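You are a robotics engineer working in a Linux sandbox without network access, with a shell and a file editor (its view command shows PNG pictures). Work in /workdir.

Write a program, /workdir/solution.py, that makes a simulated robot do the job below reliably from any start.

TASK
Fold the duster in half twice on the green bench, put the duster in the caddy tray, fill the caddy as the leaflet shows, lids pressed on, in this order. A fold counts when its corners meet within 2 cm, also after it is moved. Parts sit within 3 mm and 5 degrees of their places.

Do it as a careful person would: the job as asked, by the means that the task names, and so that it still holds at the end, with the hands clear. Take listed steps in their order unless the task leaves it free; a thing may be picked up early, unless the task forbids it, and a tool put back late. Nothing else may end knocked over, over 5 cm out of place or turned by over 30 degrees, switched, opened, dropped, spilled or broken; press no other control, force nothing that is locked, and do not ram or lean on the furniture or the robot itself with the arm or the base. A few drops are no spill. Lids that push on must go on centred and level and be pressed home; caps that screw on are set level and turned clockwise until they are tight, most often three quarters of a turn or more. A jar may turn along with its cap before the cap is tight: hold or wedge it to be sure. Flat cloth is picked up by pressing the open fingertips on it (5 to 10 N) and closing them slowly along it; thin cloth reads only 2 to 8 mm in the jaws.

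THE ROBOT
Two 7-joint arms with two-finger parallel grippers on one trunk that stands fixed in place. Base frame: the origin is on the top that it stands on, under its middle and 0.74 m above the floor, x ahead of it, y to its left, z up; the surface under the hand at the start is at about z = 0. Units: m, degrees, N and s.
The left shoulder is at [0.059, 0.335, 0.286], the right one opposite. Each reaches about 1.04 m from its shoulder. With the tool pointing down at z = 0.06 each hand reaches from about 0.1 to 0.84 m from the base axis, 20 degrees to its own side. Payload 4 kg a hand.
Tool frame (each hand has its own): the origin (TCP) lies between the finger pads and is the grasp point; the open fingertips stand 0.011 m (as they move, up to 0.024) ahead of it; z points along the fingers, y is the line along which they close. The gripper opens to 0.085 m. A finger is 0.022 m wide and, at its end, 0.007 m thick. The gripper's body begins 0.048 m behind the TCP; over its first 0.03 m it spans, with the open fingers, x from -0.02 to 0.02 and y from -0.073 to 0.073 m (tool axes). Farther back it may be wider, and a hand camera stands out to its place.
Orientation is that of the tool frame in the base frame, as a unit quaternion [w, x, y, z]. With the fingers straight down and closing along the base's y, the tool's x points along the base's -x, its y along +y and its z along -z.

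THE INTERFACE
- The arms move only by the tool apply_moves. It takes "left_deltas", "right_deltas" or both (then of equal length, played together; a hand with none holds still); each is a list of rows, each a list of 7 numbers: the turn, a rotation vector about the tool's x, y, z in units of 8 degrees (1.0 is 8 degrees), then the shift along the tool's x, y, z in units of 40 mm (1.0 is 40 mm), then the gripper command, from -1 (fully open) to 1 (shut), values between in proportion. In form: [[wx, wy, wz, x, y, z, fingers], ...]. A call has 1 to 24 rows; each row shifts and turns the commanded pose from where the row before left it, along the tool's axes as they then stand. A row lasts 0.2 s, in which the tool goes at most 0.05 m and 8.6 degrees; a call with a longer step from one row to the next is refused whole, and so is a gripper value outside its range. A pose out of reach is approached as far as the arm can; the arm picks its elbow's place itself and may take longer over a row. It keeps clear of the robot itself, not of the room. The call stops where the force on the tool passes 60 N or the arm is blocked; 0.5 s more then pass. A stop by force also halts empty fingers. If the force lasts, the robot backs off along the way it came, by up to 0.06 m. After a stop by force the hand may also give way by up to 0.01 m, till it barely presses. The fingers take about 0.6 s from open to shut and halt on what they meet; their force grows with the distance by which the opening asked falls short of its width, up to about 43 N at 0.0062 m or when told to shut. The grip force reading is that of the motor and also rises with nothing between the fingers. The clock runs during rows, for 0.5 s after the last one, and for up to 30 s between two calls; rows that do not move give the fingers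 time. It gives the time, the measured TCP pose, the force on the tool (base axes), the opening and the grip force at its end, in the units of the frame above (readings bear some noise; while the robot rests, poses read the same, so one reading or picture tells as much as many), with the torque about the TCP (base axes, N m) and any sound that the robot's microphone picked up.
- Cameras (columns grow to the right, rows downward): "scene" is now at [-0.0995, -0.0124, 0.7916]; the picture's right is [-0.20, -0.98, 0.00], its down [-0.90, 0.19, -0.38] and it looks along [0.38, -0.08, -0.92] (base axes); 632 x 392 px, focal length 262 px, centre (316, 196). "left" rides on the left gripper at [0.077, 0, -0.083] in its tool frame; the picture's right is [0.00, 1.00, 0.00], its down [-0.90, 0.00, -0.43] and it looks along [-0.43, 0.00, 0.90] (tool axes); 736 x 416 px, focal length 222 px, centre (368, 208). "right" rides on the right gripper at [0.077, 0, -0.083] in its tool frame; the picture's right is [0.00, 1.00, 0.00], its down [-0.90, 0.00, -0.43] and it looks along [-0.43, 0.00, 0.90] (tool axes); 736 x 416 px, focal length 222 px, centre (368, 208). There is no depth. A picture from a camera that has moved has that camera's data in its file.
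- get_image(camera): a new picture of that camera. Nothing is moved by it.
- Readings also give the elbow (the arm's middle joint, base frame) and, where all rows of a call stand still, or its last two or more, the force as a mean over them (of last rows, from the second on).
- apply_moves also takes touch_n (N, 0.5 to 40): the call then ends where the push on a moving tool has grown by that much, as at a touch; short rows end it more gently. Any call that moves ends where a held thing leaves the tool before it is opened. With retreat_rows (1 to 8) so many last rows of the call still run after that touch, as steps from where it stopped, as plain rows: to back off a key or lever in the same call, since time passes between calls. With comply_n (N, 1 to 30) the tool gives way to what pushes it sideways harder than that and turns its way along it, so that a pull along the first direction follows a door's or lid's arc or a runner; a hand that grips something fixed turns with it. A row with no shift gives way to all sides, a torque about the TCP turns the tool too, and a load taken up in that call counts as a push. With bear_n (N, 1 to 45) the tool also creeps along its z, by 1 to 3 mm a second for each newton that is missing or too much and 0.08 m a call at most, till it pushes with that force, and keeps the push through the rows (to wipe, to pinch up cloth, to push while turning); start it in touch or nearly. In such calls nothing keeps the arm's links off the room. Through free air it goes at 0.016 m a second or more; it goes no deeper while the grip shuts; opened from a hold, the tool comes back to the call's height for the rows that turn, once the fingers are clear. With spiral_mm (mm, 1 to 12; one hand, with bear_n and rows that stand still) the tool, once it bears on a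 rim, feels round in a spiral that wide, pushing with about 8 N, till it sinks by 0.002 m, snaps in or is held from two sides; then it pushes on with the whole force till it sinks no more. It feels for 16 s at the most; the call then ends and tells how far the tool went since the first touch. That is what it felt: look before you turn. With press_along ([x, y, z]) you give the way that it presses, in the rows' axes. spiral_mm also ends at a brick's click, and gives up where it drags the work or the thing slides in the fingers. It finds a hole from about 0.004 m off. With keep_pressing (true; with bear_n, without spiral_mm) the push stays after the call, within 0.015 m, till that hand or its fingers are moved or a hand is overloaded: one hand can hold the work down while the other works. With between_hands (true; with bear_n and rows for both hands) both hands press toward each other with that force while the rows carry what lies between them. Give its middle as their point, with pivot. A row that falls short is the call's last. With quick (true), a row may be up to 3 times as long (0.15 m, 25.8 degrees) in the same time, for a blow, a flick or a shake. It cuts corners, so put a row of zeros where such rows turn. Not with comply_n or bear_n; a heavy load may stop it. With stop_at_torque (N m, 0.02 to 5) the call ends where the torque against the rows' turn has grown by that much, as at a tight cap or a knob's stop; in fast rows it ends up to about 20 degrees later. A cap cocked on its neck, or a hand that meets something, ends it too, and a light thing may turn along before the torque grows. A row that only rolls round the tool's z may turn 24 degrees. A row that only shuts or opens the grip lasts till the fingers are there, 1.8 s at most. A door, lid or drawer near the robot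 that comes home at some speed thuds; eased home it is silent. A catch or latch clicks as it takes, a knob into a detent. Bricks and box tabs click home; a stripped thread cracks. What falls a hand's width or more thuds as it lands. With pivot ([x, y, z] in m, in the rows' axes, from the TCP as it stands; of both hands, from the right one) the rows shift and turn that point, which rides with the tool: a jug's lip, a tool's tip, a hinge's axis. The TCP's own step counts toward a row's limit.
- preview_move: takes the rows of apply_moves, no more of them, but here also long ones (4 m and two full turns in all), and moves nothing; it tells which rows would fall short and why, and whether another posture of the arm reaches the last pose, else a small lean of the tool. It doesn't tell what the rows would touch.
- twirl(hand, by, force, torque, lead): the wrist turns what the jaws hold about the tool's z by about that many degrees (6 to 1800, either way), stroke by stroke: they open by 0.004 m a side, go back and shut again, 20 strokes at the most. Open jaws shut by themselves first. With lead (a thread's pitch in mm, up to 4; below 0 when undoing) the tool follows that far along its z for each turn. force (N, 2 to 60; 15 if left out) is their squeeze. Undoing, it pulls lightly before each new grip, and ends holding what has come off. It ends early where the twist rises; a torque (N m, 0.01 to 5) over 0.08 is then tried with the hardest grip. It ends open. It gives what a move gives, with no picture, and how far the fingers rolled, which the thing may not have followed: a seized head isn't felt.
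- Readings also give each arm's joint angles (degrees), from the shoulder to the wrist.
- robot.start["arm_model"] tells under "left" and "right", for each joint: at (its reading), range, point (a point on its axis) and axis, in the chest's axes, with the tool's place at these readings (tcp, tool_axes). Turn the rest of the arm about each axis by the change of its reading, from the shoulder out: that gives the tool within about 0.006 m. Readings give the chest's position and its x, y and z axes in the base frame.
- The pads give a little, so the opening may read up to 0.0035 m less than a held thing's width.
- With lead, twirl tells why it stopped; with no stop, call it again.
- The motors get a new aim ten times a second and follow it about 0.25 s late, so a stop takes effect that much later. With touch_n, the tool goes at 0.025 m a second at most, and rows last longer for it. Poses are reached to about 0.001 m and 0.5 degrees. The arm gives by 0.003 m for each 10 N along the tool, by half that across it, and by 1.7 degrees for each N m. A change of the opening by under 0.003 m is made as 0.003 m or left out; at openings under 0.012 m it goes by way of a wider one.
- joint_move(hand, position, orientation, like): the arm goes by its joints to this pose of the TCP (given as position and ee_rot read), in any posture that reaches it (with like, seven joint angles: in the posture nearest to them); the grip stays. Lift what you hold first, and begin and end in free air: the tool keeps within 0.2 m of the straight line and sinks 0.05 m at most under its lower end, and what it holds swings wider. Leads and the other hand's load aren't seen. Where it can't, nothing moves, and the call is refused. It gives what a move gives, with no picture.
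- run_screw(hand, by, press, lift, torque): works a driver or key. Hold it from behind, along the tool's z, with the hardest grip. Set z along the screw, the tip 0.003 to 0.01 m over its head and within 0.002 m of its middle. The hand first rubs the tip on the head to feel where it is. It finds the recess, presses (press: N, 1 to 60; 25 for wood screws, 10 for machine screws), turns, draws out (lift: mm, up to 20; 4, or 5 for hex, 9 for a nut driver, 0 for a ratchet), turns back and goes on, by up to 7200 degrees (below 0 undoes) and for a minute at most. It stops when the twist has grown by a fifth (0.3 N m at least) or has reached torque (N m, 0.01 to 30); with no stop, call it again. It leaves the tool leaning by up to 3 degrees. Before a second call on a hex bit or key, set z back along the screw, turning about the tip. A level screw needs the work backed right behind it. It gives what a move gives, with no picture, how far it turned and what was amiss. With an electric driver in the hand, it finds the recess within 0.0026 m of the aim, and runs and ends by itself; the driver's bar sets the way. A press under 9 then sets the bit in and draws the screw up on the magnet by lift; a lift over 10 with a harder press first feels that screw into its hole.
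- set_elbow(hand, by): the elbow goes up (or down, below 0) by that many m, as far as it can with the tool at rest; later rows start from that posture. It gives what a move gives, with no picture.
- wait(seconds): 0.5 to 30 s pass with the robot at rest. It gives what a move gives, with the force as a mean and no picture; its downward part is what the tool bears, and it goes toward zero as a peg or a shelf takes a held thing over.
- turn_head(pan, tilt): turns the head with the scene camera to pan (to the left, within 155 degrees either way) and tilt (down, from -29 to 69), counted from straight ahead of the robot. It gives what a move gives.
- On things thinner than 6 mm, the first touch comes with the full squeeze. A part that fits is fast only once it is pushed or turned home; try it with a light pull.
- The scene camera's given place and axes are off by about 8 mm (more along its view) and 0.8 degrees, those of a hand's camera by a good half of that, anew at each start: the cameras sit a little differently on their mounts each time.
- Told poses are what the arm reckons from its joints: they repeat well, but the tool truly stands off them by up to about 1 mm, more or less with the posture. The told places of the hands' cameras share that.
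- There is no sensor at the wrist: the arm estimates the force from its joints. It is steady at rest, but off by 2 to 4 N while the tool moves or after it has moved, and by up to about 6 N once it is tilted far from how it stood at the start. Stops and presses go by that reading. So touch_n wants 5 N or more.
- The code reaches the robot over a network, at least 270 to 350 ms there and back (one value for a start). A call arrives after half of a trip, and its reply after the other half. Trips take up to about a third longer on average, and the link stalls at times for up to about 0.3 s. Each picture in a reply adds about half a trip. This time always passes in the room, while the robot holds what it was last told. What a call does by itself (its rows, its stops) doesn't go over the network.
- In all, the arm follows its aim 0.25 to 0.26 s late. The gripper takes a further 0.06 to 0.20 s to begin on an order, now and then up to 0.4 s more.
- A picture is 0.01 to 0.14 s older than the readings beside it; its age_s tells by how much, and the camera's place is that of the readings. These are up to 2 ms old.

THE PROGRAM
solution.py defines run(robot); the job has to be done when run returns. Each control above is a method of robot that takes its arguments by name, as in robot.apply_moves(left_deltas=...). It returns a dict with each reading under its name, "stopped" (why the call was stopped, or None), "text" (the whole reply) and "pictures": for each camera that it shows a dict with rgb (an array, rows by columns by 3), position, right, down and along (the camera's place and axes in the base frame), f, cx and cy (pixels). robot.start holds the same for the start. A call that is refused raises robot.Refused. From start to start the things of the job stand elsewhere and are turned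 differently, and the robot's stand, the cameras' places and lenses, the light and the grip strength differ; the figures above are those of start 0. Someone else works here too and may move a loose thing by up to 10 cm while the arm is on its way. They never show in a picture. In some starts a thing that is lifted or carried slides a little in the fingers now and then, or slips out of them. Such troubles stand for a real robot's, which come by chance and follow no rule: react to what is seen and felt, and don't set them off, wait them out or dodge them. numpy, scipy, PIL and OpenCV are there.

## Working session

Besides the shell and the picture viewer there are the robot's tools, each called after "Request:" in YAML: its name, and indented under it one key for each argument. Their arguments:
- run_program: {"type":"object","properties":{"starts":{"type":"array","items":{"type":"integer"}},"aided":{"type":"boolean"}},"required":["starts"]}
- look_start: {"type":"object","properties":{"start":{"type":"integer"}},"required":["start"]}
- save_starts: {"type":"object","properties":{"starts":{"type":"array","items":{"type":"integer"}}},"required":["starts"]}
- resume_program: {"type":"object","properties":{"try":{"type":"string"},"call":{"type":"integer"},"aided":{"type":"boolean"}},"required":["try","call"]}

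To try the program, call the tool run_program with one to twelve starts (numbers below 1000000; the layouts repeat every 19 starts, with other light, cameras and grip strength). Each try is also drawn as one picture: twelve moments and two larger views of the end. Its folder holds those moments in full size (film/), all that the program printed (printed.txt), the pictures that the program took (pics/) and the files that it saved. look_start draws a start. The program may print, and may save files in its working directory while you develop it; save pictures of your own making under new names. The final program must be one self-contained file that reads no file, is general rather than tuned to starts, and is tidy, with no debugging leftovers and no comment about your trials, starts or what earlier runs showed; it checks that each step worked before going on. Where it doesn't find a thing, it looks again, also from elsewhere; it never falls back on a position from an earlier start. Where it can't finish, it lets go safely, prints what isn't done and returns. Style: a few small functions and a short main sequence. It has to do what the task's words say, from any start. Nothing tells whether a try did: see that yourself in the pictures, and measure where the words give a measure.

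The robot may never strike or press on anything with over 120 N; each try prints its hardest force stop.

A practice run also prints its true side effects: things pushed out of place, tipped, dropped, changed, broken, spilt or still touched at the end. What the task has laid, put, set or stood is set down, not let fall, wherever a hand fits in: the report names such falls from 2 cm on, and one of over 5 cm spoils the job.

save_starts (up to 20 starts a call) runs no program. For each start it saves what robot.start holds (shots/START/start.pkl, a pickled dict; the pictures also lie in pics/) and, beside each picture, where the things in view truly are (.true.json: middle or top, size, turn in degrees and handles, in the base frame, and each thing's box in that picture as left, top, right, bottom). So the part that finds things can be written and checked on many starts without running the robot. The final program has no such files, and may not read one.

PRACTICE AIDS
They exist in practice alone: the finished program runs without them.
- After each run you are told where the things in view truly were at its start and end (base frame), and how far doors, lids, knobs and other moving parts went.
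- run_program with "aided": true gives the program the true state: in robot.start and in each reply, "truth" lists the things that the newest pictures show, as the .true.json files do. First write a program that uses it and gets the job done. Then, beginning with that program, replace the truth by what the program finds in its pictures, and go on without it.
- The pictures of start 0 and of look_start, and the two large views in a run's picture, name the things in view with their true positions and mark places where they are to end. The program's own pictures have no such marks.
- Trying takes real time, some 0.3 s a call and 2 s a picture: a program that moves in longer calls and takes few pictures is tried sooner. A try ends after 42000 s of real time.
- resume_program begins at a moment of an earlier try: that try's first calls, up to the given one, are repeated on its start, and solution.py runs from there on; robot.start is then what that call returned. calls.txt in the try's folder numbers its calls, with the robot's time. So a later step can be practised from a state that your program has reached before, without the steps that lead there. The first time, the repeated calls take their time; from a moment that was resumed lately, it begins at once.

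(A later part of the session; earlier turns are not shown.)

```bash
cd /workdir && cat src/10_geom.py src/20_arm.py src/30_rig.py
```

```text
import itertools
from contextlib import suppress
from dataclasses import dataclass, field, replace
from functools import cached_property

import cv2
import numpy as np
from numpy.linalg import inv
from scipy import ndimage, optimize
from scipy.spatial.transform import Rotation, Slerp

X, Y, Z = np.eye(3)
HANDS = ("left", "right")


class Trouble(Exception):
    """A step did not work out."""


# ---------------------------------------------------------------- geometry

def norm(v):
    return np.linalg.norm(v, axis=-1)


def unit(v):
    v = np.asarray(v, float)
    return v / np.maximum(norm(v), 1e-12)[..., None]


def turn(axis, degrees):
    return Rotation.from_rotvec(unit(axis) * np.radians(degrees)).as_matrix()


def pose(position, rotation=np.eye(3)):
    frame = np.eye(4)
    frame[:3, :3], frame[:3, 3] = rotation, position
    return frame


def shifted(frame, by):
    moved = frame.copy()
    moved[..., :3, 3] += by
    return moved


def raised(frame, height):
    return shifted(frame, Z * max(height - frame[2, 3], 0))


def spun(degrees, axis=Z):
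    return pose((0, 0, 0), turn(axis, degrees))


def about(point, motion):
    return pose(point) @ motion @ pose(-point)


def apply(frame, points):
    return np.asarray(points) @ np.swapaxes(frame[..., :3, :3], -1, -2) + (
        frame[..., None, :3, 3] if frame.ndim > 2 else frame[:3, 3])


def turned_by(frame):
    return np.degrees(np.arccos(np.clip((np.trace(frame[..., :3, :3], axis1=-2, axis2=-1) - 1) / 2, -1, 1)))


def angle_between(a, b):
    return np.degrees(np.arccos(np.clip(np.sum(unit(a) * unit(b), -1), -1, 1)))


def heading(degrees):
    return turn(Z, degrees) @ X


def bearing(v):
    return np.degrees(np.arctan2(v[1], v[0]))


def level(point, height=0.0):
    return np.array([point[0], point[1], height])


def downward(yaw=0.0, lean=0.0, roll=0.0):
    """Tool axes with the fingers down. The camera looks towards `yaw`; `lean` tips the fingers that way too."""
    return Rotation.from_euler("ZXY", [yaw, roll, -lean], degrees=True).as_matrix() * [-1, 1, -1]


def spaced(frames, speed, spin, ease=True):
    """Cut a path of poses per hand into rows of 0.2 s that all hands play together."""
    legs = [np.maximum(norm(np.diff(f[:, :3, 3], axis=0)) / speed, np.degrees(Rotation.from_matrix(
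        np.swapaxes(f[:-1, :3, :3], 1, 2) @ f[1:, :3, :3]).magnitude()) / spin) for f in frames]
    times = np.r_[0, np.cumsum(np.max(legs, axis=0) + 1e-5)]
    count = int(np.ceil(times[-1] / 0.2 * (4 / 3 if ease else 1)))
    middle = np.arange(count) + 0.5
    pace = np.minimum(1, np.minimum(middle, count - middle) * 4 / count) if ease else np.ones(count)
    when = np.minimum(np.r_[0, np.cumsum(pace)] / pace.sum() * times[-1], times[-1])
    paths = []
    for f in frames:
        path = np.tile(np.eye(4), (count + 1, 1, 1))
        path[:, :3, :3] = Slerp(times, Rotation.from_matrix(f[:, :3, :3]))(when).as_matrix()
        path[:, :3, 3] = np.transpose([np.interp(when, times, f[:, k, 3]) for k in range(3)])
        paths.append(path)
    return paths


def rough_rows(*paths):
    """Paths cut finely enough to plan with."""
    return spaced([np.array([p[0], *p]) for p in paths], 0.15, 50, ease=False)


# ---------------------------------------------------------------- the arms and the room

FULL_OPEN = 0.085


def fingertip(opening):
    """How far the fingertips stand ahead of the TCP."""
    return float(np.interp(opening, [0, 0.02, 0.04, 0.06, 0.075, 0.085], [0.0245, 0.0242, 0.0227, 0.0195, 0.0153, 0.011]))


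def hand_balls(opening):
    """The gripper and its camera as balls (x, y, z, radius) in the tool frame."""
    half, tip = opening / 2, fingertip(opening)
    finger = [(x, half + 0.004 + 0.12 * back, tip - 0.004 - back, 0.004 + 0.12 * back)
              for back in (0, 0.008, 0.017, 0.027) for x in (-0.007 + 0.12 * back, 0.007 - 0.12 * back)]
    finger += [(0, half + 0.014, tip - 0.045, 0.015), (0, 0.034 + half / 2, tip - 0.07, 0.017),
               (0, 0.05, -0.078, 0.02), (0.05, 0.028, -0.16, 0.032), (0.085, 0.01, -0.09, 0.027)]
    finger = np.array(finger)
    return np.vstack([finger, finger * [1, -1, 1, 1], [(0, 0, -0.085, 0.039), (0, 0, -0.125, 0.042)]])


class Arm:
    """Kinematics of one arm; every method takes whole batches of joint angles."""

    def __init__(self, model, chest):
        self.zero = np.radians(model["at"])
        self.low, self.high = np.radians(model["range"]).T
        self.points, self.axes = np.add(model["point"], chest), unit(model["axis"])
        self.tool = pose(np.add(model["tcp"], chest), Rotation.from_matrix(np.transpose(model["tool_axes"])).as_matrix())
        self.twists = np.zeros((7, 4, 4))
        self.twists[:, :3, :3] = np.cross(np.eye(3), self.axes[:, None])
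        self.twists[:, :3, 3] = np.cross(self.points, self.axes)

    def forward(self, q):
        angle = (q - self.zero)[..., None, None]
        links = np.eye(4) + np.sin(angle) * self.twists + (1 - np.cos(angle)) * (self.twists @ self.twists)
        for i in range(1, 7):
            links[:, i] = links[:, i - 1] @ links[:, i]
        points = (links[..., :3, :3] @ self.points[..., None])[..., 0] + links[..., :3, 3]
        return links[:, 6] @ self.tool, points, (links[..., :3, :3] @ self.axes[..., None])[..., 0]

    def solve(self, goal, q, rounds):
        """Move the joints as little as possible towards the goal, as the arm itself does."""
        for _ in range(rounds):
            tool, points, axes = self.forward(q)
            twist = Rotation.from_matrix(goal[:3, :3] @ np.swapaxes(tool[:, :3, :3], 1, 2)).as_rotvec()
            error = np.c_[goal[:3, 3] - tool[:, :3, 3], 0.3 * twist]
            if norm(error).max() < 3e-4:
                break
            effect = np.concatenate([np.cross(axes, tool[:, None, :3, 3] - points), 0.3 * axes], axis=2)
            step = (effect @ np.linalg.solve(np.swapaxes(effect, 1, 2) @ effect + 1e-4 * np.eye(6), error[..., None]))[..., 0]
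            q = np.clip(q + step / np.maximum(1, np.abs(step).max(1, keepdims=True) / 0.4), self.low, self.high)
        return q, norm(error) < 1e-3

    def postures(self, goal):
        """A spread of elbow-up postures that reach the goal."""
        seeds = np.random.default_rng(0).uniform([-90, 10, -60, 60, -120, -20, -170], [90, 60, 60, 120, 120, 90, 170], (60, 7))
        q, reached = self.solve(goal, np.radians(seeds), 30)
        return q[reached & (self.forward(q)[1][:, 3, 2] > 0.33)]

    def slack(self, q):
        """Degrees left to the nearest joint stop or to the stretched elbow."""
        left = np.degrees(np.minimum(q - self.low, self.high - q))
        return (left - [8, 5, 8, 3, 8, 5, 8]).min(axis=-1).clip(max=np.degrees(q[..., 3]) - 18)

    def elbow_up(self, tools):
        """Shoulder, elbow and wrist for tool poses, with the elbow as high as it goes."""
        shoulder, wrist = self.points[1], apply(tools, [(0, 0, -0.31)])[:, 0]
        upper, fore = norm(self.points[[3, 5]] - self.points[[1, 3]])
        span, along = norm(wrist - shoulder)[:, None], unit(wrist - shoulder)
        ahead = (upper ** 2 - fore ** 2 + span ** 2) / (2 * span)
        aside = unit(Z - along[:, 2:] * along) * np.sqrt(np.maximum(upper ** 2 - ahead ** 2, 0))
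        return np.stack([shoulder + 0 * wrist, shoulder + ahead * along + aside, wrist], axis=1)


def arm_balls(joints, tool, hand):
    """The links from shoulder over elbow to wrist, and the hand, as balls: centres per posture, and radii."""
    ends = np.concatenate([joints, apply(tool, [(0, 0, -0.142)])], axis=1)
    share = np.linspace(0, 1, 7)[:, None]
    links = [ends[:, k, None] * (1 - share) + ends[:, k + 1, None] * share for k in range(3)]
    radii = np.r_[np.linspace(0.06, 0.072, 7), np.linspace(0.06, 0.046, 7), np.linspace(0.05, 0.045, 7), hand[:, 3]]
    return np.concatenate(links + [apply(tool, hand[:, :3])], axis=1), radii


def box_distance(points, low, high):
    outside = np.maximum(np.subtract(low, points), points - np.asarray(high))
    return norm(np.maximum(outside, 0)) + np.minimum(outside.max(axis=-1), 0)


@dataclass
class Room:
    """The furniture, which stands in a fixed way round the board, and the caddy on that board."""
    board: np.ndarray
    caddy: np.ndarray
    leaflet: tuple = (-0.33, 0.28)    # from where to where along the bench the leaflet may stand

    def distance(self, points):
        p, c = points - self.board[:3, 3], (points - self.caddy[:3, 3]) @ self.caddy[:3, :3]
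        boxes = [(p, (0.028, -0.6, 0.66), (0.4, 0.49, 2)),                                                       # wall shelves
                 (p, (0.12, 0.42, 0.60), (0.4, 0.47, 2)), (p, (0.12, -0.44, 0.60), (0.4, -0.39, 2)),             # their brackets
                 (p, (0.14, 0.77, -1), (0.4, 1.3, 0.27)), (p, (-0.2, 0.66, -1), (0.07, 0.75, 0.02)),             # the next table's things
                 (p, (-0.21, -0.283, -1), (0.11, 0.187, 0.012)), (c, (-0.098, -0.18, -1), (0.098, 0.0, 0.028)),  # board, deck
                 (c, (-0.098, -0.022, -1), (0.098, -0.016, 0.04)), (c, (-0.098, 0.174, -1), (0.098, 0.18, 0.04)),    # tray walls
                 (c, (-0.098, -0.022, -1), (-0.092, 0.18, 0.04)), (c, (0.092, -0.022, -1), (0.098, 0.18, 0.04)),
                 (p, (-1, -1, 0.3), (0.4, -0.56, 2)),                                                            # room for the elbow
                 (points, (-0.2, -0.045, -1), (0.05, 0.045, 1))]                                                 # the head's post
        leaflet = np.maximum(box_distance(p, (0.127, self.leaflet[0], -1), (0.4, self.leaflet[1], 0.27)),
                             (p - [0.127, 0, 0]) @ unit([-0.265, 0, 0.145]))
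        return np.min([box_distance(*box) for box in boxes] + [leaflet, 0.37 - p[..., 0], p[..., 1] + 0.578, p[..., 2]], axis=0)


def ball_gap(centres, radii, others, other_radii):
    """Smallest gap between two sets of balls, per posture."""
    square = (centres ** 2).sum(-1)[..., None] + (others ** 2).sum(-1)[..., None, :] - 2 * centres @ np.swapaxes(others, -1, -2)
    return (np.sqrt(np.maximum(square, 0)) - radii[:, None] - other_radii).min(axis=(-1, -2))


class Rig:
    """The robot with what it knows of its surroundings: it plans, moves and looks."""

    def __init__(self, robot):
        self.robot, self.state = robot, robot.start
        self.arms = {h: Arm(robot.start["arm_model"][h], robot.start["chest position"]) for h in HANDS}
        self.opening = dict.fromkeys(HANDS, FULL_OPEN)      # the opening last asked for
        self.mount = {}                                     # corrections before and after a camera's told place
        self.white = {}                                     # each camera's white balance
        self.room, self.parts, self.heard = None, [], []

    def tool(self, hand):
        w, x, y, z = self.state[hand + "_ee_rot"]
        return pose(self.state[hand + "_position"], Rotation.from_quat([x, y, z, w]).as_matrix())

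    def joints(self, hand):
        return np.radians(self.state[hand + "_joint angles"])

    def width(self, hand):
        return self.state[hand + "_grip_width"]

    def force(self, hand):
        return np.array(self.state[hand + "_wrist_force"])

    # planning

    def body(self, hand, q):
        tool, points, _ = self.arms[hand].forward(q)
        return arm_balls(points[:, [1, 3, 5]], tool, hand_balls(self.opening[hand]))

    def gaps(self, centres, radii, ignore=()):
        """Smallest gap from sets of balls to the room and the loose things."""
        distances = [self.room.distance(centres)]
        for part in self.parts:
            if part.frame is not None and part not in ignore:
                distances.append(part.shape.solids[0].distance(apply(inv(part.frame), centres)))
        return (np.min(distances, axis=0) - radii).min(axis=-1)

    def own_gaps(self, centres, radii):
        """Smallest gap from an arm to both shoulder columns and to itself."""
        columns = np.array([self.arms[h].points[1] - Z * z for h in HANDS for z in np.arange(0, 0.29, 0.04)])
        return np.minimum(ball_gap(centres[:, 11:], radii[11:], columns, np.full(len(columns), 0.056)),
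                          ball_gap(centres[:, 21:], radii[21:], centres[:, :7], np.full(7, 0.055)))

    def clearance(self, hand, q, ignore=()):
        """Smallest gap to the room, the loose things and the robot itself, per posture. Parts or hands may be ignored."""
        centres, radii = self.body(hand, q)
        gaps, other = [self.gaps(centres, radii, ignore), self.own_gaps(centres, radii)], HANDS[hand == "left"]
        if other not in ignore:
            gaps.append(ball_gap(centres, radii + 0.01, *self.body(other, self.joints(other)[None])))
        return np.min(gaps, axis=0)

    def stance(self, tips, yaws, leans, square=False):
        """Poses that put shut fingertips on given points, leaning as little off the wish as reach and room allow.

        Square hands keep both fingertips level. Also gives the worst shortfall, in metres."""
        hands, shut = list(tips), hand_balls(0.02)[hand_balls(0.02)[:, 2] < -0.015]
        wish = np.array([(leans[h], 0.0) for h in hands])

        def poses(tilts):
            axes = [downward(yaws[h], *tilt) for h, tilt in zip(hands, tilts.reshape(-1, 2) * [1, not square])]
            return [pose(tips[h] - r[:, 2] * fingertip(0), r) for h, r in zip(hands, axes)]

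        def shortfalls(tilts):
            bodies, short = [], []
            for hand, tool in zip(hands, poses(tilts)):
                joints = self.arms[hand].elbow_up(tool[None])
                centres, radii = arm_balls(joints, tool[None], shut)
                span = norm(joints[0, 2] - joints[0, 0])
                room = (self.room.distance(centres[0]) - radii).min()
                short += [span - 0.68, 0.28 - span, 0.012 - room]
                bodies += [centres, radii]
            return np.maximum(short + ([0.03 - ball_gap(*bodies)[0]] if len(hands) > 1 else []), 0)

        tilts = optimize.least_squares(lambda t: np.r_[t - wish.ravel(), 5000 * shortfalls(t)], wish.ravel(), max_nfev=40).x
        return dict(zip(hands, poses(tilts))), shortfalls(tilts).max()

    def follow(self, hand, q, rows, gap, ignore=()):
        """Trace rows from each posture; gives the postures on the way and the joint slack (below 0: no good)."""
        arm, trace, fine = self.arms[hand], [q], np.ones(len(q), bool)
        for frame in rows[1:]:
            q = q.copy()
            if fine.any():
                q[fine], fine[fine] = arm.solve(frame, q[fine], 6)
            fine &= np.abs(q - trace[-1]).max(axis=1) < 0.45
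            trace.append(q)
        trace, ramp = np.stack(trace, axis=1), 0.003 * (np.arange(len(rows)) - 2)
        slack = np.where(fine, arm.slack(trace[:, 1:]).min(axis=1), -1)
        for i in np.flatnonzero(slack > 0):
            gaps = self.clearance(hand, trace[i], ignore)
            if (gaps < np.minimum(gap, np.minimum(gaps[0] + ramp, max(gaps[-1], 0.007) + ramp[::-1]))).any():
                slack[i] = -1
        return trace, slack

    def traces(self, hand, rows, ignore=()):
        """The ways in which the arm can play these rows, best first, and their merits."""
        arm, q = self.arms[hand], self.arms[hand].postures(rows[0])
        q = q[(arm.slack(q) > 0) & (self.clearance(hand, q, ignore) > 0.002)] if len(q) else q
        if len(q) == 0:
            return q[:, None], []
        trace, slack = self.follow(hand, q, rows, -0.002, ignore)
        elbows = arm.forward(trace.reshape(-1, 7))[1][:, 3].reshape(len(q), -1, 3)
        merit = (np.minimum(slack, 20) + 40 * elbows[:, 0, 2] + 400 * self.room.distance(elbows).min(axis=1).clip(max=0.125)
                 - 3 * np.abs(q - self.joints(hand)).max(axis=1))
        order = [i for i in np.argsort(-merit) if slack[i] > 0]
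        return trace[order], merit[order]

    def way(self, hand, frames, ignore=()):
        """A clear way to the first pose, in a posture from which straight moves lead through the others, or None.

        It has three parts: straight legs, postures to swing through, and straight legs again."""
        here, q, work = self.tool(hand), self.joints(hand)[None], rough_rows(frames)[0]
        for top in (0, 0.1, 0.135, 0.17, 0.22):
            legs = [raised(here, top), raised(frames[0], top), frames[0]]
            trace, slack = self.follow(hand, q, rough_rows([here, *legs])[0], 0.012)
            if slack[0] > 0 and self.follow(hand, trace[:, -1], work, -0.002, ignore)[1][0] > 2:
                return legs, [], []
        for start, end in ((0.15, 0.15), (0.15, 0), (0, 0.15), (0.25, 0.15)):
            trace, slack = self.follow(hand, q, rough_rows([here, raised(here, start)])[0], 0.012)
            goals = self.traces(hand, rough_rows([raised(frames[0], end), *frames])[0], ignore)[0][:, 0]
            if slack[0] > 0 and (swings := self.swing_route(hand, trace[0, -1], goals)):
                return [raised(here, start)], swings, [raised(frames[0], end), frames[0]]
        return None

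    def paired_postures(self, paths):
        """Postures from which both arms can play their paths together without meeting."""
        options = [self.traces(h, rows, ignore=HANDS) for h, rows in zip(HANDS, rough_rows(*(paths[h] for h in HANDS)))]
        bodies = [[self.body(h, trace[::2]) for trace in traces[:20]] for h, (traces, _) in zip(HANDS, options)]
        best, chosen = -np.inf, None
        for (i, left), (j, right) in itertools.product(*map(enumerate, bodies)):
            merit = options[0][1][i] + options[1][1][j]
            if merit + 30 > best and (gap := ball_gap(*left, *right).min()) > 0.012 and merit + min(500 * gap, 30) > best:
                best, chosen = merit + min(500 * gap, 30), {"left": options[0][0][i, 0], "right": options[1][0][j, 0]}
        return chosen

    def swing_route(self, hand, q, goals):
        """Postures, joined by clear joint moves, that lead from one to any of the goal postures."""
        if len(goals) == 0:
            return None
        arm, rng = self.arms[hand], np.random.default_rng(1)
        gaps = [self.clearance(hand, p[None])[0] for p in (q, goals[0])]

        def clear(a, b, margin):
            path = np.linspace(a, b, 3 + int(np.abs(b - a).max() / 0.06))
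            away = np.minimum(np.abs(path - q).max(axis=1), np.abs(path[:, None] - np.array(goals)).max(axis=2).min(axis=1))
            return (self.clearance(hand, path) > np.minimum(margin, min(gaps) - 0.004 + 0.1 * away)).all()

        for goal in goals[:8]:
            if clear(q, goal, 0.025):
                return [goal]
        for margin, attempt in itertools.product((0.025, 0.008), range(0, 400, 2)):
            goal = goals[attempt // 2 % min(4, len(goals))]
            middle = (q + goal) / 2 + np.radians([0, -15, 0, -10, 0, 0, 0])
            vias = [np.clip(middle + side * (goal - q) + rng.normal(0, 0.15 + attempt / 500, 7), arm.low + 0.2, arm.high - 0.2)
                    for side in ([0] if attempt < 100 else [-0.4, 0.4])]
            if all(clear(a, b, margin) for a, b in zip([q, *vias], [*vias, goal])):
                return [*vias, goal]
        return None

    # moving

    def command(self, hand):
        return 1 - 2 * self.opening[hand] / FULL_OPEN

    def play(self, rows, **options):
        """Run rows, and make sure that nothing cut them short but a touch or a seat that they felt for."""
        for first in range(0, len(next(iter(rows.values()))), 24):
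            self.state = self.robot.apply_moves(
                **{h + "_deltas": np.asarray(r, float)[first:first + 24].tolist() for h, r in rows.items()}, **options)
            self.heard.append(str(self.state.get("heard")))
            stop = self.state["stopped"] or next((f"{k}: {v}" for k, v in self.state.items() if "out of reach" in k), None)
            if stop and ("as much as was asked" in stop or "it sank" in stop):
                return True
            if stop:
                raise Trouble(stop)
        return False

    def glide(self, paths, speed=0.15, spin=30, **options):
        """Move hands together along straight legs, starting and ending gently. Tells whether a touch ended it."""
        frames = spaced([np.array([self.tool(h), *p]) for h, p in paths.items()], speed, spin, ease="touch_n" not in options)
        rows = {}
        for hand, path in zip(paths, frames):
            steps = inv(path[:-1]) @ path[1:]
            rows[hand] = np.c_[Rotation.from_matrix(steps[:, :3, :3]).as_rotvec(degrees=True) / 8, steps[:, :3, 3] / 0.04,
                               np.full(len(steps), self.command(hand))]
        return self.play(rows, **options)

    def jaws(self, openings, rows=1, **options):
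        """Bring the fingers to these openings, spread over so many rows."""
        moves = {}
        for hand, opening in openings.items():
            before = 1 - 2 * min(self.width(hand), FULL_OPEN) / FULL_OPEN
            self.opening[hand] = opening
            moves[hand] = np.c_[np.zeros((rows, 6)), np.linspace(before, self.command(hand), rows + 1)[1:].clip(-1, 1)]
        self.play(moves, **options)

    def swing(self, hand, goal):
        """Go to a posture by the joints, in pieces short enough to stay near the straight line."""
        q = self.joints(hand)
        tools = self.arms[hand].forward(np.linspace(q, goal, 15))[0]
        line = np.linspace(tools[0, :3, 3], tools[-1, :3, 3], 15)
        if norm(tools[:, :3, 3] - line).max() > 0.14 or tools[:, 2, 3].min() < line[:, 2].min() - 0.035:
            self.swing(hand, (q + goal) / 2)
            return self.swing(hand, goal)
        x, y, z, w = Rotation.from_matrix(tools[-1, :3, :3]).as_quat().tolist()
        try:
            self.state = self.robot.joint_move(hand=hand, position=tools[-1, :3, 3].tolist(), orientation=[w, x, y, z],
                                               like=np.degrees(goal).tolist())
        except self.robot.Refused as refusal:
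            raise Trouble(f"joint move refused: {refusal}") from None
        if self.state["stopped"]:
            raise Trouble(self.state["stopped"])

    def go(self, hand, way):
        before, swings, after = way
        if len(before) and np.abs(np.array(before) - self.tool(hand)).max() > 0.002:
            self.glide({hand: before}, 0.2, 40)
        for q in swings:
            self.swing(hand, q)
        if len(after):
            self.glide({hand: after}, 0.2, 40)

    def travel(self, hand, *frames, ignore=()):
        """Go through free air to the first pose, ready to go on through the others."""
        if not (way := self.way(hand, frames, ignore)):
            raise Trouble(f"the {hand} arm has no clear way to {frames[0][:3, 3].round(2)}")
        self.go(hand, way)

    def line_up(self, paths):
        """Bring one hand or both to the start of their paths."""
        if len(paths) == 1:
            return self.travel(*paths, *next(iter(paths.values())))
        goals = self.paired_postures(paths)
        for hand in HANDS:
            if not goals or not (swings := self.swing_route(hand, self.joints(hand), [goals[hand]])):
                raise Trouble("the arms cannot work together there")
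            self.go(hand, ([], swings, paths[hand][:1]))

    def settle(self, hand, frame, within=0.0005):
        """Take out what is left of the error after a move."""
        for _ in range(3):
            error = inv(self.tool(hand)) @ frame
            if norm(error[:3, 3]) < within and Rotation.from_matrix(error[:3, :3]).magnitude() < 12 * within:
                return
            self.glide({hand: [frame]}, 0.05, 15)
```

View /workdir/runs/016_start0/film.png

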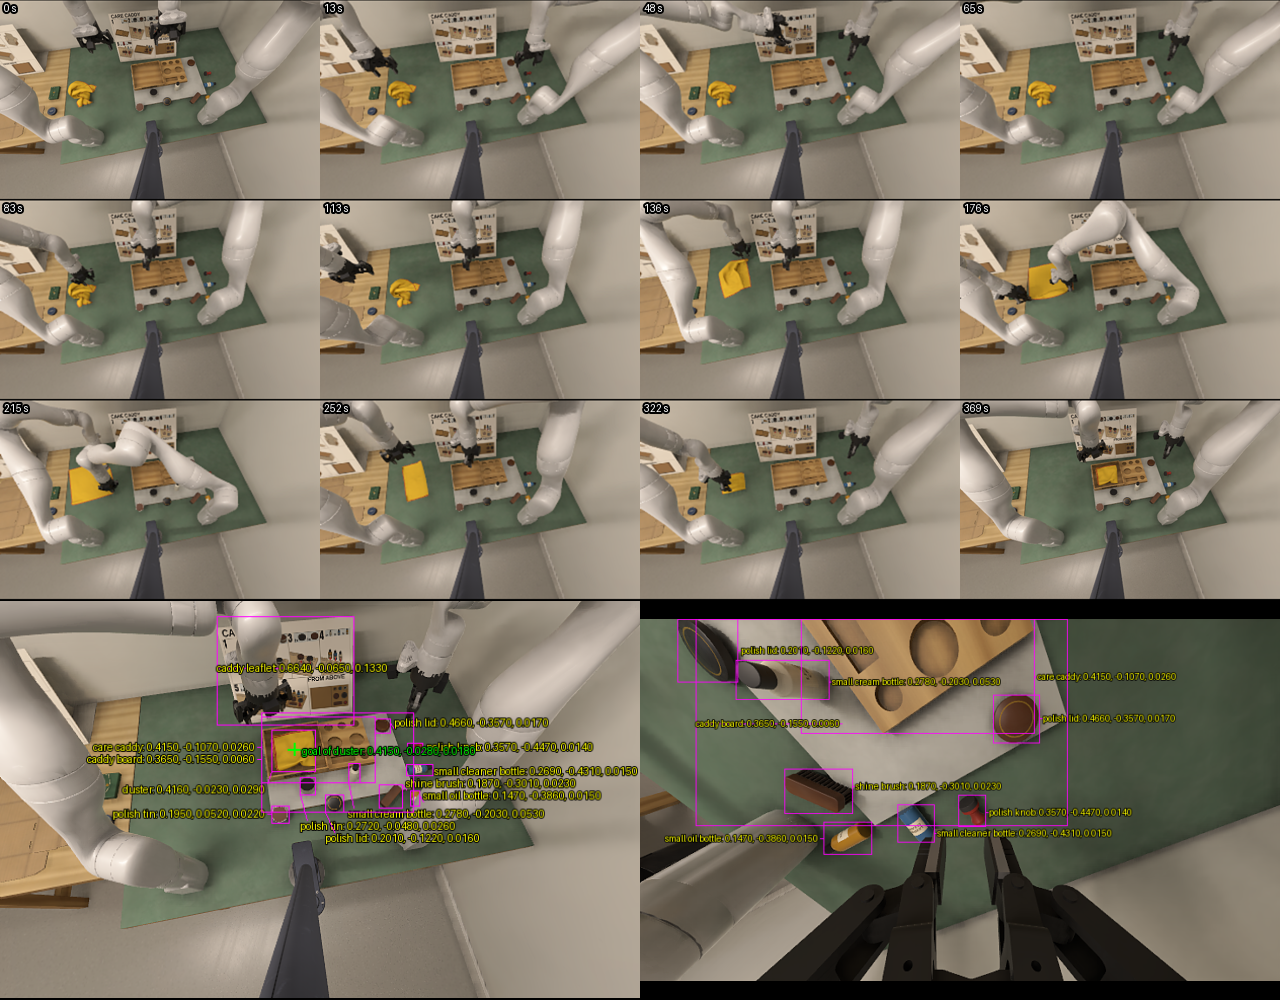

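```bash
cd /workdir && cat > dev/t_views.py <<'E'
# montage of all overviews of runs: t_views.py run starts...
import sys; sys.path.insert(0,'/workdir/dev')
from t_top import *
import re
out=[]
for s in sys.argv[2].split(','):
    run=f'runs/{sys.argv[1]}_start{s}'; r=Rec(ns,run)
    calls_=[int(m) for m in re.findall(r'VIEW (\d+)',open(run+'/log.txt').read())]
    if len(sys.argv)>3: calls_=calls_[slice(*[int(x) if x else None for x in sys.argv[3].split(':')])]
    for n in calls_:
        I=[i for i,x in enumerate(r.shots) if x['cam']=='left' and x['call']<=n][-2:]
        P=[r.pic(i) for i in I]; d=[t for t in r.shots[I[-1]]['truth'] if t['name']=='duster']
        if not d: continue
        d=d[0]; V=TopView(P,d['centre']); out.append(show(V,P[1:],d['own_corners'],text=f'{s}/{n}'))
cv2.imwrite('v/a.png',grid(out[:20],int(sys.argv[4]) if len(sys.argv)>4 else 5))
E
python3 dev/t_views.py 016 0,3,10,9 -5:
```

```text
(no output)
```

View /workdir/v/a.png

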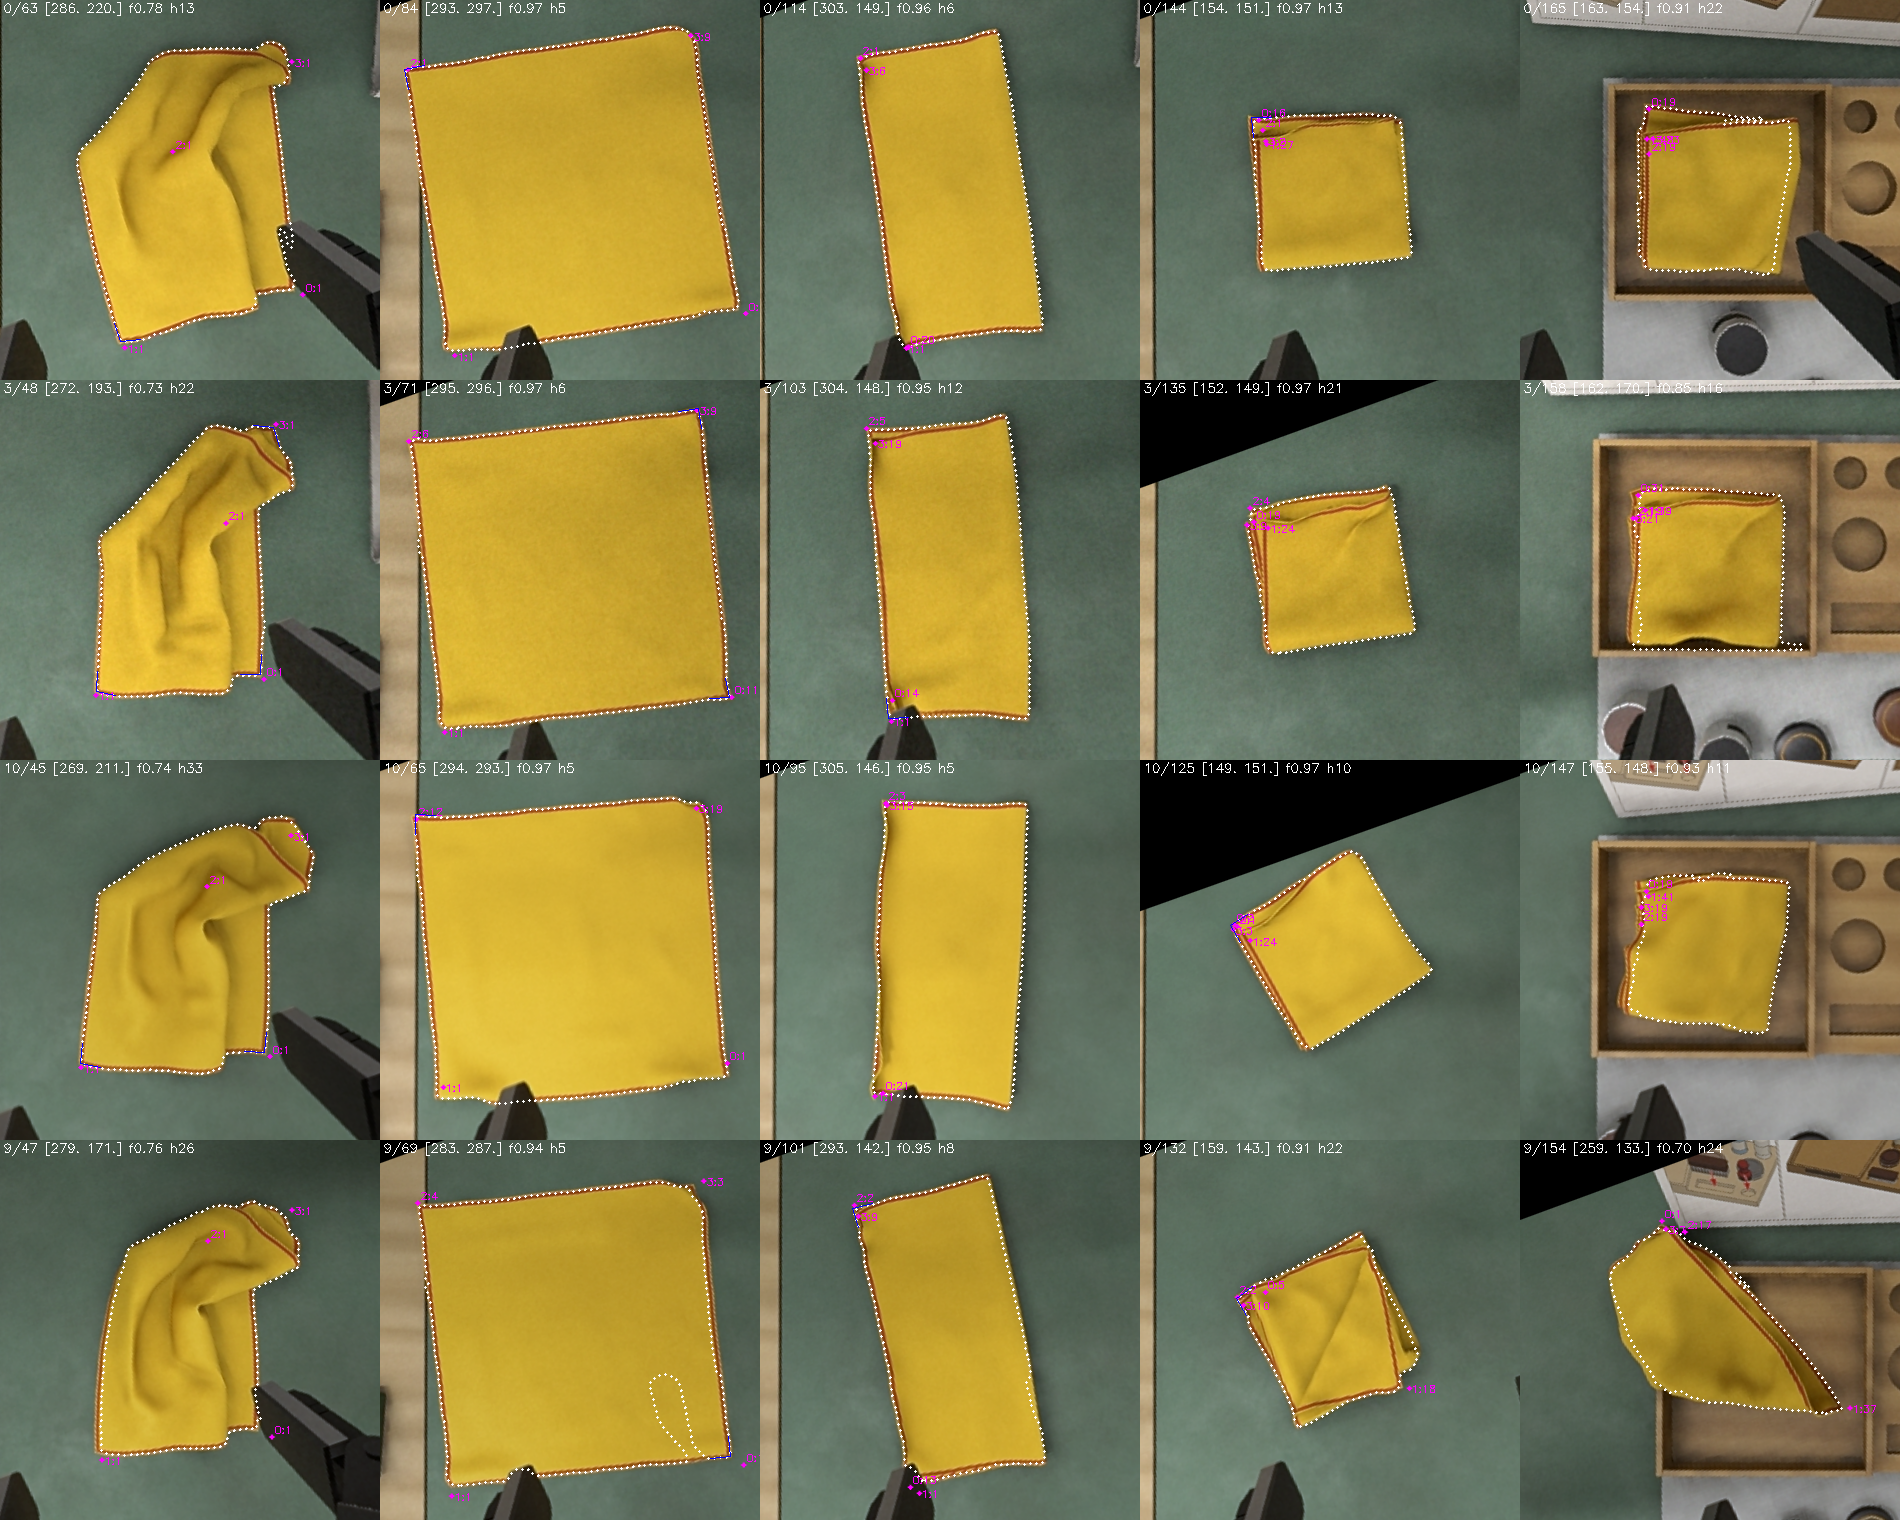

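```bash
cd /workdir && python3 dev/t_views.py 016 1,5,7,2 :5
```

```text
(no output)
```

View /workdir/v/a.png

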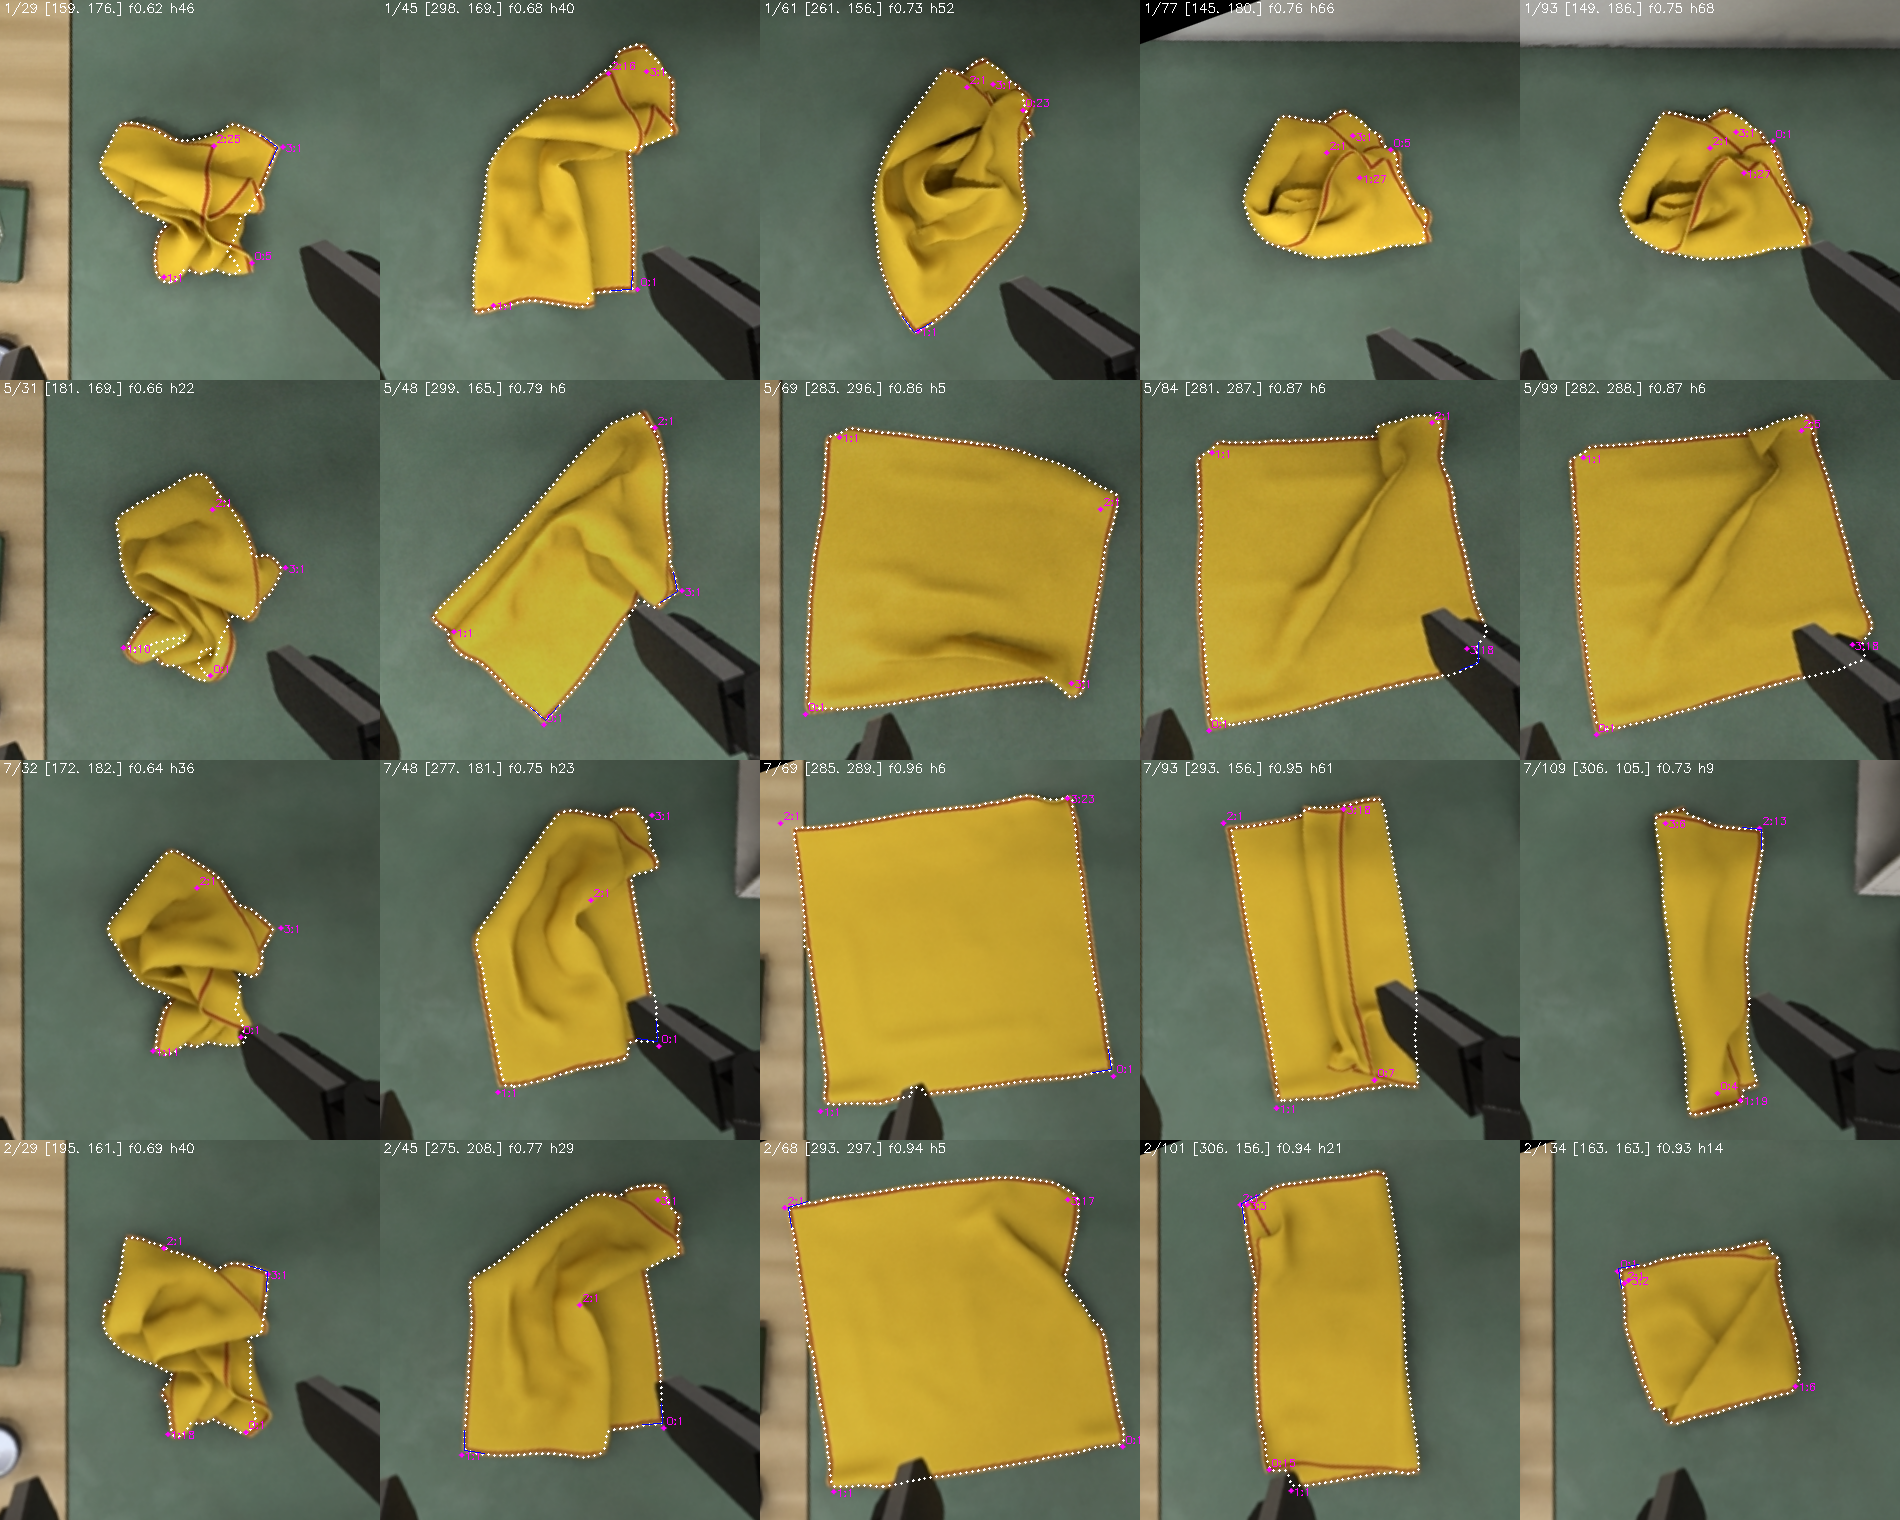

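```bash
cd /workdir && cat dev/exp_base.py | head -40; head -30 dev/exp5.py; head -5 runs/011_start5/calls.txt; sed -n 80,88p runs/016_start0/calls.txt | cut -c1-150; python3 - <<'E'
import sys; sys.path.insert(0,'dev')
from rec import *
c=calls('runs/011_start5'); print(c[0][2].keys())
c=calls('runs/016_start0'); 
for k in (83,84,85): print(c[k][0],[x for x in c[k][2].keys()][:30])
print([t for t in c[84][2]['truth'] if t['name']=='duster'])
E
```

```text
def tip(point,R): return pose(np.array(point)-R[:,2]*.0245,R)
def near_yaw(yaw,ref): return ref+(yaw-ref+90)%180-90
def tips_of(rig,hands=HANDS): return {h:apply(rig.tool(h),(0,0,.0245)) for h in hands}
def tips2(rig): return np.array(list(tips_of(rig).values()))
def st(rig,tips,yaws,leans,square=False):
    F,bad=rig.stance(tips,yaws,leans,square)
    if bad>.008: log('  stance short',bad,{h:np.round(p,3).tolist() for h,p in tips.items()})
    return F
def pinch(rig,points,yaws,leans,opening=.035,bear=8,then=()):
    rig.jaws({h:opening for h in points})
    low=st(rig,{h:level(p,.003) for h,p in points.items()},yaws,leans,True)
    low={h:shifted(f,Z*.011*abs(f[2,0])) for h,f in low.items()}
    F=[st(rig,*w) for w in then]
    rig.line_up({h:[shifted(low[h],Z*.05),low[h],*[f[h] for f in F]] for h in points})
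    rig.glide({h:[low[h]] for h in points},.08)
    g0=1-2*opening/.085
    rows=np.c_[np.zeros((13,6)),[g0,g0,g0,g0,*np.linspace(g0,1,8),1]]
    for h in points: rig.opening[h]=0
    rig.play({h:rows for h in points},bear_n=bear)
    log('pinched call',rig.robot.n,[(h,rig.width(h),round(float(angle_between(rig.tool(h)[:3,2],-Z)))) for h in points])
def carry(rig,ways,speed=.12):
    F=[st(rig,*w) for w in ways]
    rig.glide({h:[f[h] for f in F] for h in F[0]},speed)
def release(rig,hands,w=.03,sweep={}):
    rig.jaws({h:w for h in hands},4)
    rig.glide({h:[shifted(rig.tool(h),sweep.get(h,Z*.01)),shifted(rig.tool(h),Z*.03+sweep.get(h,0)*1.2),shifted(rig.tool(h),Z*.06+sweep.get(h,0))] for h in hands},.07)
def overview(rig,c,tag,p=None):
    rig.jaws({'left':.085})
    rig.travel('right',pose([c[0]-.0,c[1]+.03,.2],downward(-120,0)))
    rig.travel('left',pose([.44,c[1]+.45,.24],downward(200,-15)))
    return true_duster(rig,'left',tag)
def pair(l,r,lean=10,twist=0):
    b=bearing(l-r); return {'left':l,'right':r},{'left':b+180+twist,'right':b+180-twist},{'left':min(lean,15),'right':-lean}
STARTS={0: [0.4246, 0.1769, 0.2967], 1: [0.4418, 0.1262, 0.2593], 2: [0.4563, 0.056, 0.2677], 3: [0.4394, 0.1358, 0.2863], 4: [0.4511, 0.089, 0.2742], 5: [0.4522, 0.0832, 0.3067], 6: [0.3758, 0.0249, 0.2672], 7: [0.4154, 0.1979, 0.2984], 8: [0.3738, 0.0318, 0.3255], 9: [0.4453, 0.1134, 0.2506], 10: [0.5443, 0.2646, 0.2614], 11: [0.4461, 0.1124, 0.2299], 12: [0.5435, 0.009, 0.3041], 13: [0.4335, 0.1531, 0.2801], 14: [0.5361, 0.0898, 0.2304], 15: [0.3685, 0.0771, 0.3325], 16: [0.4225, 0.181, 0.3017], 17: [0.4461, 0.1124, 0.2301], 18: [0.5351, 0.0937, 0.2929]}
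def which(rig): return min(STARTS,key=lambda s:norm(np.subtract(STARTS[s],rig.robot.start['left_position'])))
def run(robot):
    rig=Rig(Spy(robot)); c=np.array(true_things(rig,'care caddy')[0]['centre']); rig.board=rig.caddy=pose(level(c))
    if hasattr(robot,'rig'): robot.rig=rig
    try: cloth(rig,c)
    except Trouble as e: log('TROUBLE',e); print('TROUBLE',e)
VAR={0:('bis',.035,.014),1:('edge',.04,.010),5:('bis',.03,.011),9:('edge',.035,.012),2:('bis',.035,.014),3:('edge',.04,.010)}
def cloth(rig,c):
    rig.var=VAR.get(which(rig),VAR[0]); log(rig.var)
    spread(rig,c); fold1(rig,c); fold2(rig,c)
def grips(rig,A,B,side):
    kind,op,ins=rig.var; e=unit(level(A-B)); d=turn(Z,90*side)@e
    if kind=='bis': return np.array([A+unit(d-e)*ins,B+unit(d+e)*ins]),45*side,op,e,d
    return np.array([A-e*.012+d*ins,B+e*.012+d*ins]),0,op,e,d
def spread(rig,c):
    Ym=c[1]+.48
    rig.glide({h:[pose(level(rig.tool(h)[:3,3],.2),downward())] for h in HANDS})
    C=true_duster(rig); m=np.array(true_things(rig,'duster')[0]['centre'])
    b=unit(level(m-C[3])); yaw=near_yaw(bearing(b)-90,215)
    pinch(rig,{'left':C[3]+b*.014},{'left':yaw},{'left':0},.035)
    carry(rig,[({'left':p},{'left':yaw},{'left':0}) for p in (level(C[3],.03),np.array([.56,c[1]+.35,.05]),np.array([.62,c[1]+.35,.02]))])
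    release(rig,['left'])
    C=overview(rig,c,'pulled')
    e=unit(level(C[1]-C[0])); b=bearing(e); d=unit(level(C[3]-C[0])); e1=turn(Z,90)@d
    half=.135
    def both(x,y,z,b,lean,half=half,tw=0): return pair(np.array([x,y,z])+half*heading(b),np.array([x,y,z])-half*heading(b),lean,tw)
    m=(C[0]+C[1])/2; h0=norm(level(C[0]-C[1]))/2-.012
    up=[both(m[0],m[1],.04,b,10,h0,-35),both(.47,Ym-.02,.17,(b+95)/2,25,(h0+half)/2,-15),both(.56,Ym,.33,95,35),both(.62,Ym+.013,.32,95,35)]
    down=[both(x,Ym+(x-.47)*.087,z,95,l,half,tw) for x,z,l,tw in ((.62,.28,35,0),(.59,.24,35,0),(.47,.11,25,-15),(.33,.01,10,-45))]
    pinch(rig,*pair(C[1]+unit(d-e1)*.015,C[0]+unit(d+e1)*.015,5,-45),then=up+down)
    true_duster(rig,'left','pinched'); look(rig,'right')
    carry(rig,up)
    true_duster(rig,'scene','hang')
    carry(rig,down)
    true_duster(rig,'left','laid'); look(rig,'right')
    release(rig,HANDS,.03,{'left':heading(140)*.03,'right':heading(230)*.03})
1 1.7 s apply_moves
2 2.0 s get_image
3 3.5 s apply_moves
4 5.7 s apply_moves
5 7.7 s apply_moves
80 185.9 s apply_moves
81 189.6 s apply_moves
82 189.9 s get_image
83 191.8 s apply_moves
84 192.2 s get_image
85 194.0 s apply_moves
86 197.4 s joint_move
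87 198.4 s apply_moves
88 202.7 s joint_move
dict_keys(['stopped', 'text', 'time_s', 'left_position', 'left_ee_rot', 'left_wrist_force', 'left_ft_torque', 'left_grip_width', 'left_gripper_force', 'left_joint angles', 'left_elbow', 'right_position', 'right_ee_rot', 'right_wrist_force', 'right_ft_torque', 'right_grip_width', 'right_gripper_force', 'right_joint angles', 'right_elbow', 'chest position', 'chest axes', 'head pan, tilt', 'taken', 'truth', 'arm_model'])
apply_moves ['stopped', 'text', 'time_s', 'left_position', 'left_ee_rot', 'left_wrist_force', 'left_ft_torque', 'left_grip_width', 'left_gripper_force', 'left_joint angles', 'left_elbow', 'right_position', 'right_ee_rot', 'right_wrist_force', 'right_ft_torque', 'right_grip_width', 'right_gripper_force', 'right_joint angles', 'right_elbow', "left joints allow a turn about the tool's z of", 'chest position', 'chest axes', 'head pan, tilt', 'truth', 'cams']
get_image ['stopped', 'text', 'taken', 'truth', 'cams']
apply_moves ['stopped', 'text', 'time_s', 'left_position', 'left_ee_rot', 'left_wrist_force', 'left_mean force', 'left_ft_torque', 'left_grip_width', 'left_gripper_force', 'left_joint angles', 'left_elbow', 'right_position', 'right_ee_rot', 'right_wrist_force', 'right_mean force', 'right_ft_torque', 'right_grip_width', 'right_gripper_force', 'right_joint angles', 'right_elbow', "left joints allow a turn about the tool's z of", "right joints allow a turn about the tool's z of", 'chest position', 'chest axes', 'head pan, tilt', 'truth', 'cams']
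[{'name': 'duster', 'centre': [0.453, 0.373, 0.001], 'corners': [[0.291, 0.495, 0.001], [0.333, 0.204, 0.001], [0.607, 0.249, 0.001], [0.577, 0.542, 0.001]], 'top_z': 0.011, 'own_corners': [[0.333, 0.204, 0.001], [0.291, 0.495, 0.001], [0.577, 0.542, 0.001], [0.611, 0.259, 0.009]], 'lies_open': 1.0}]
```

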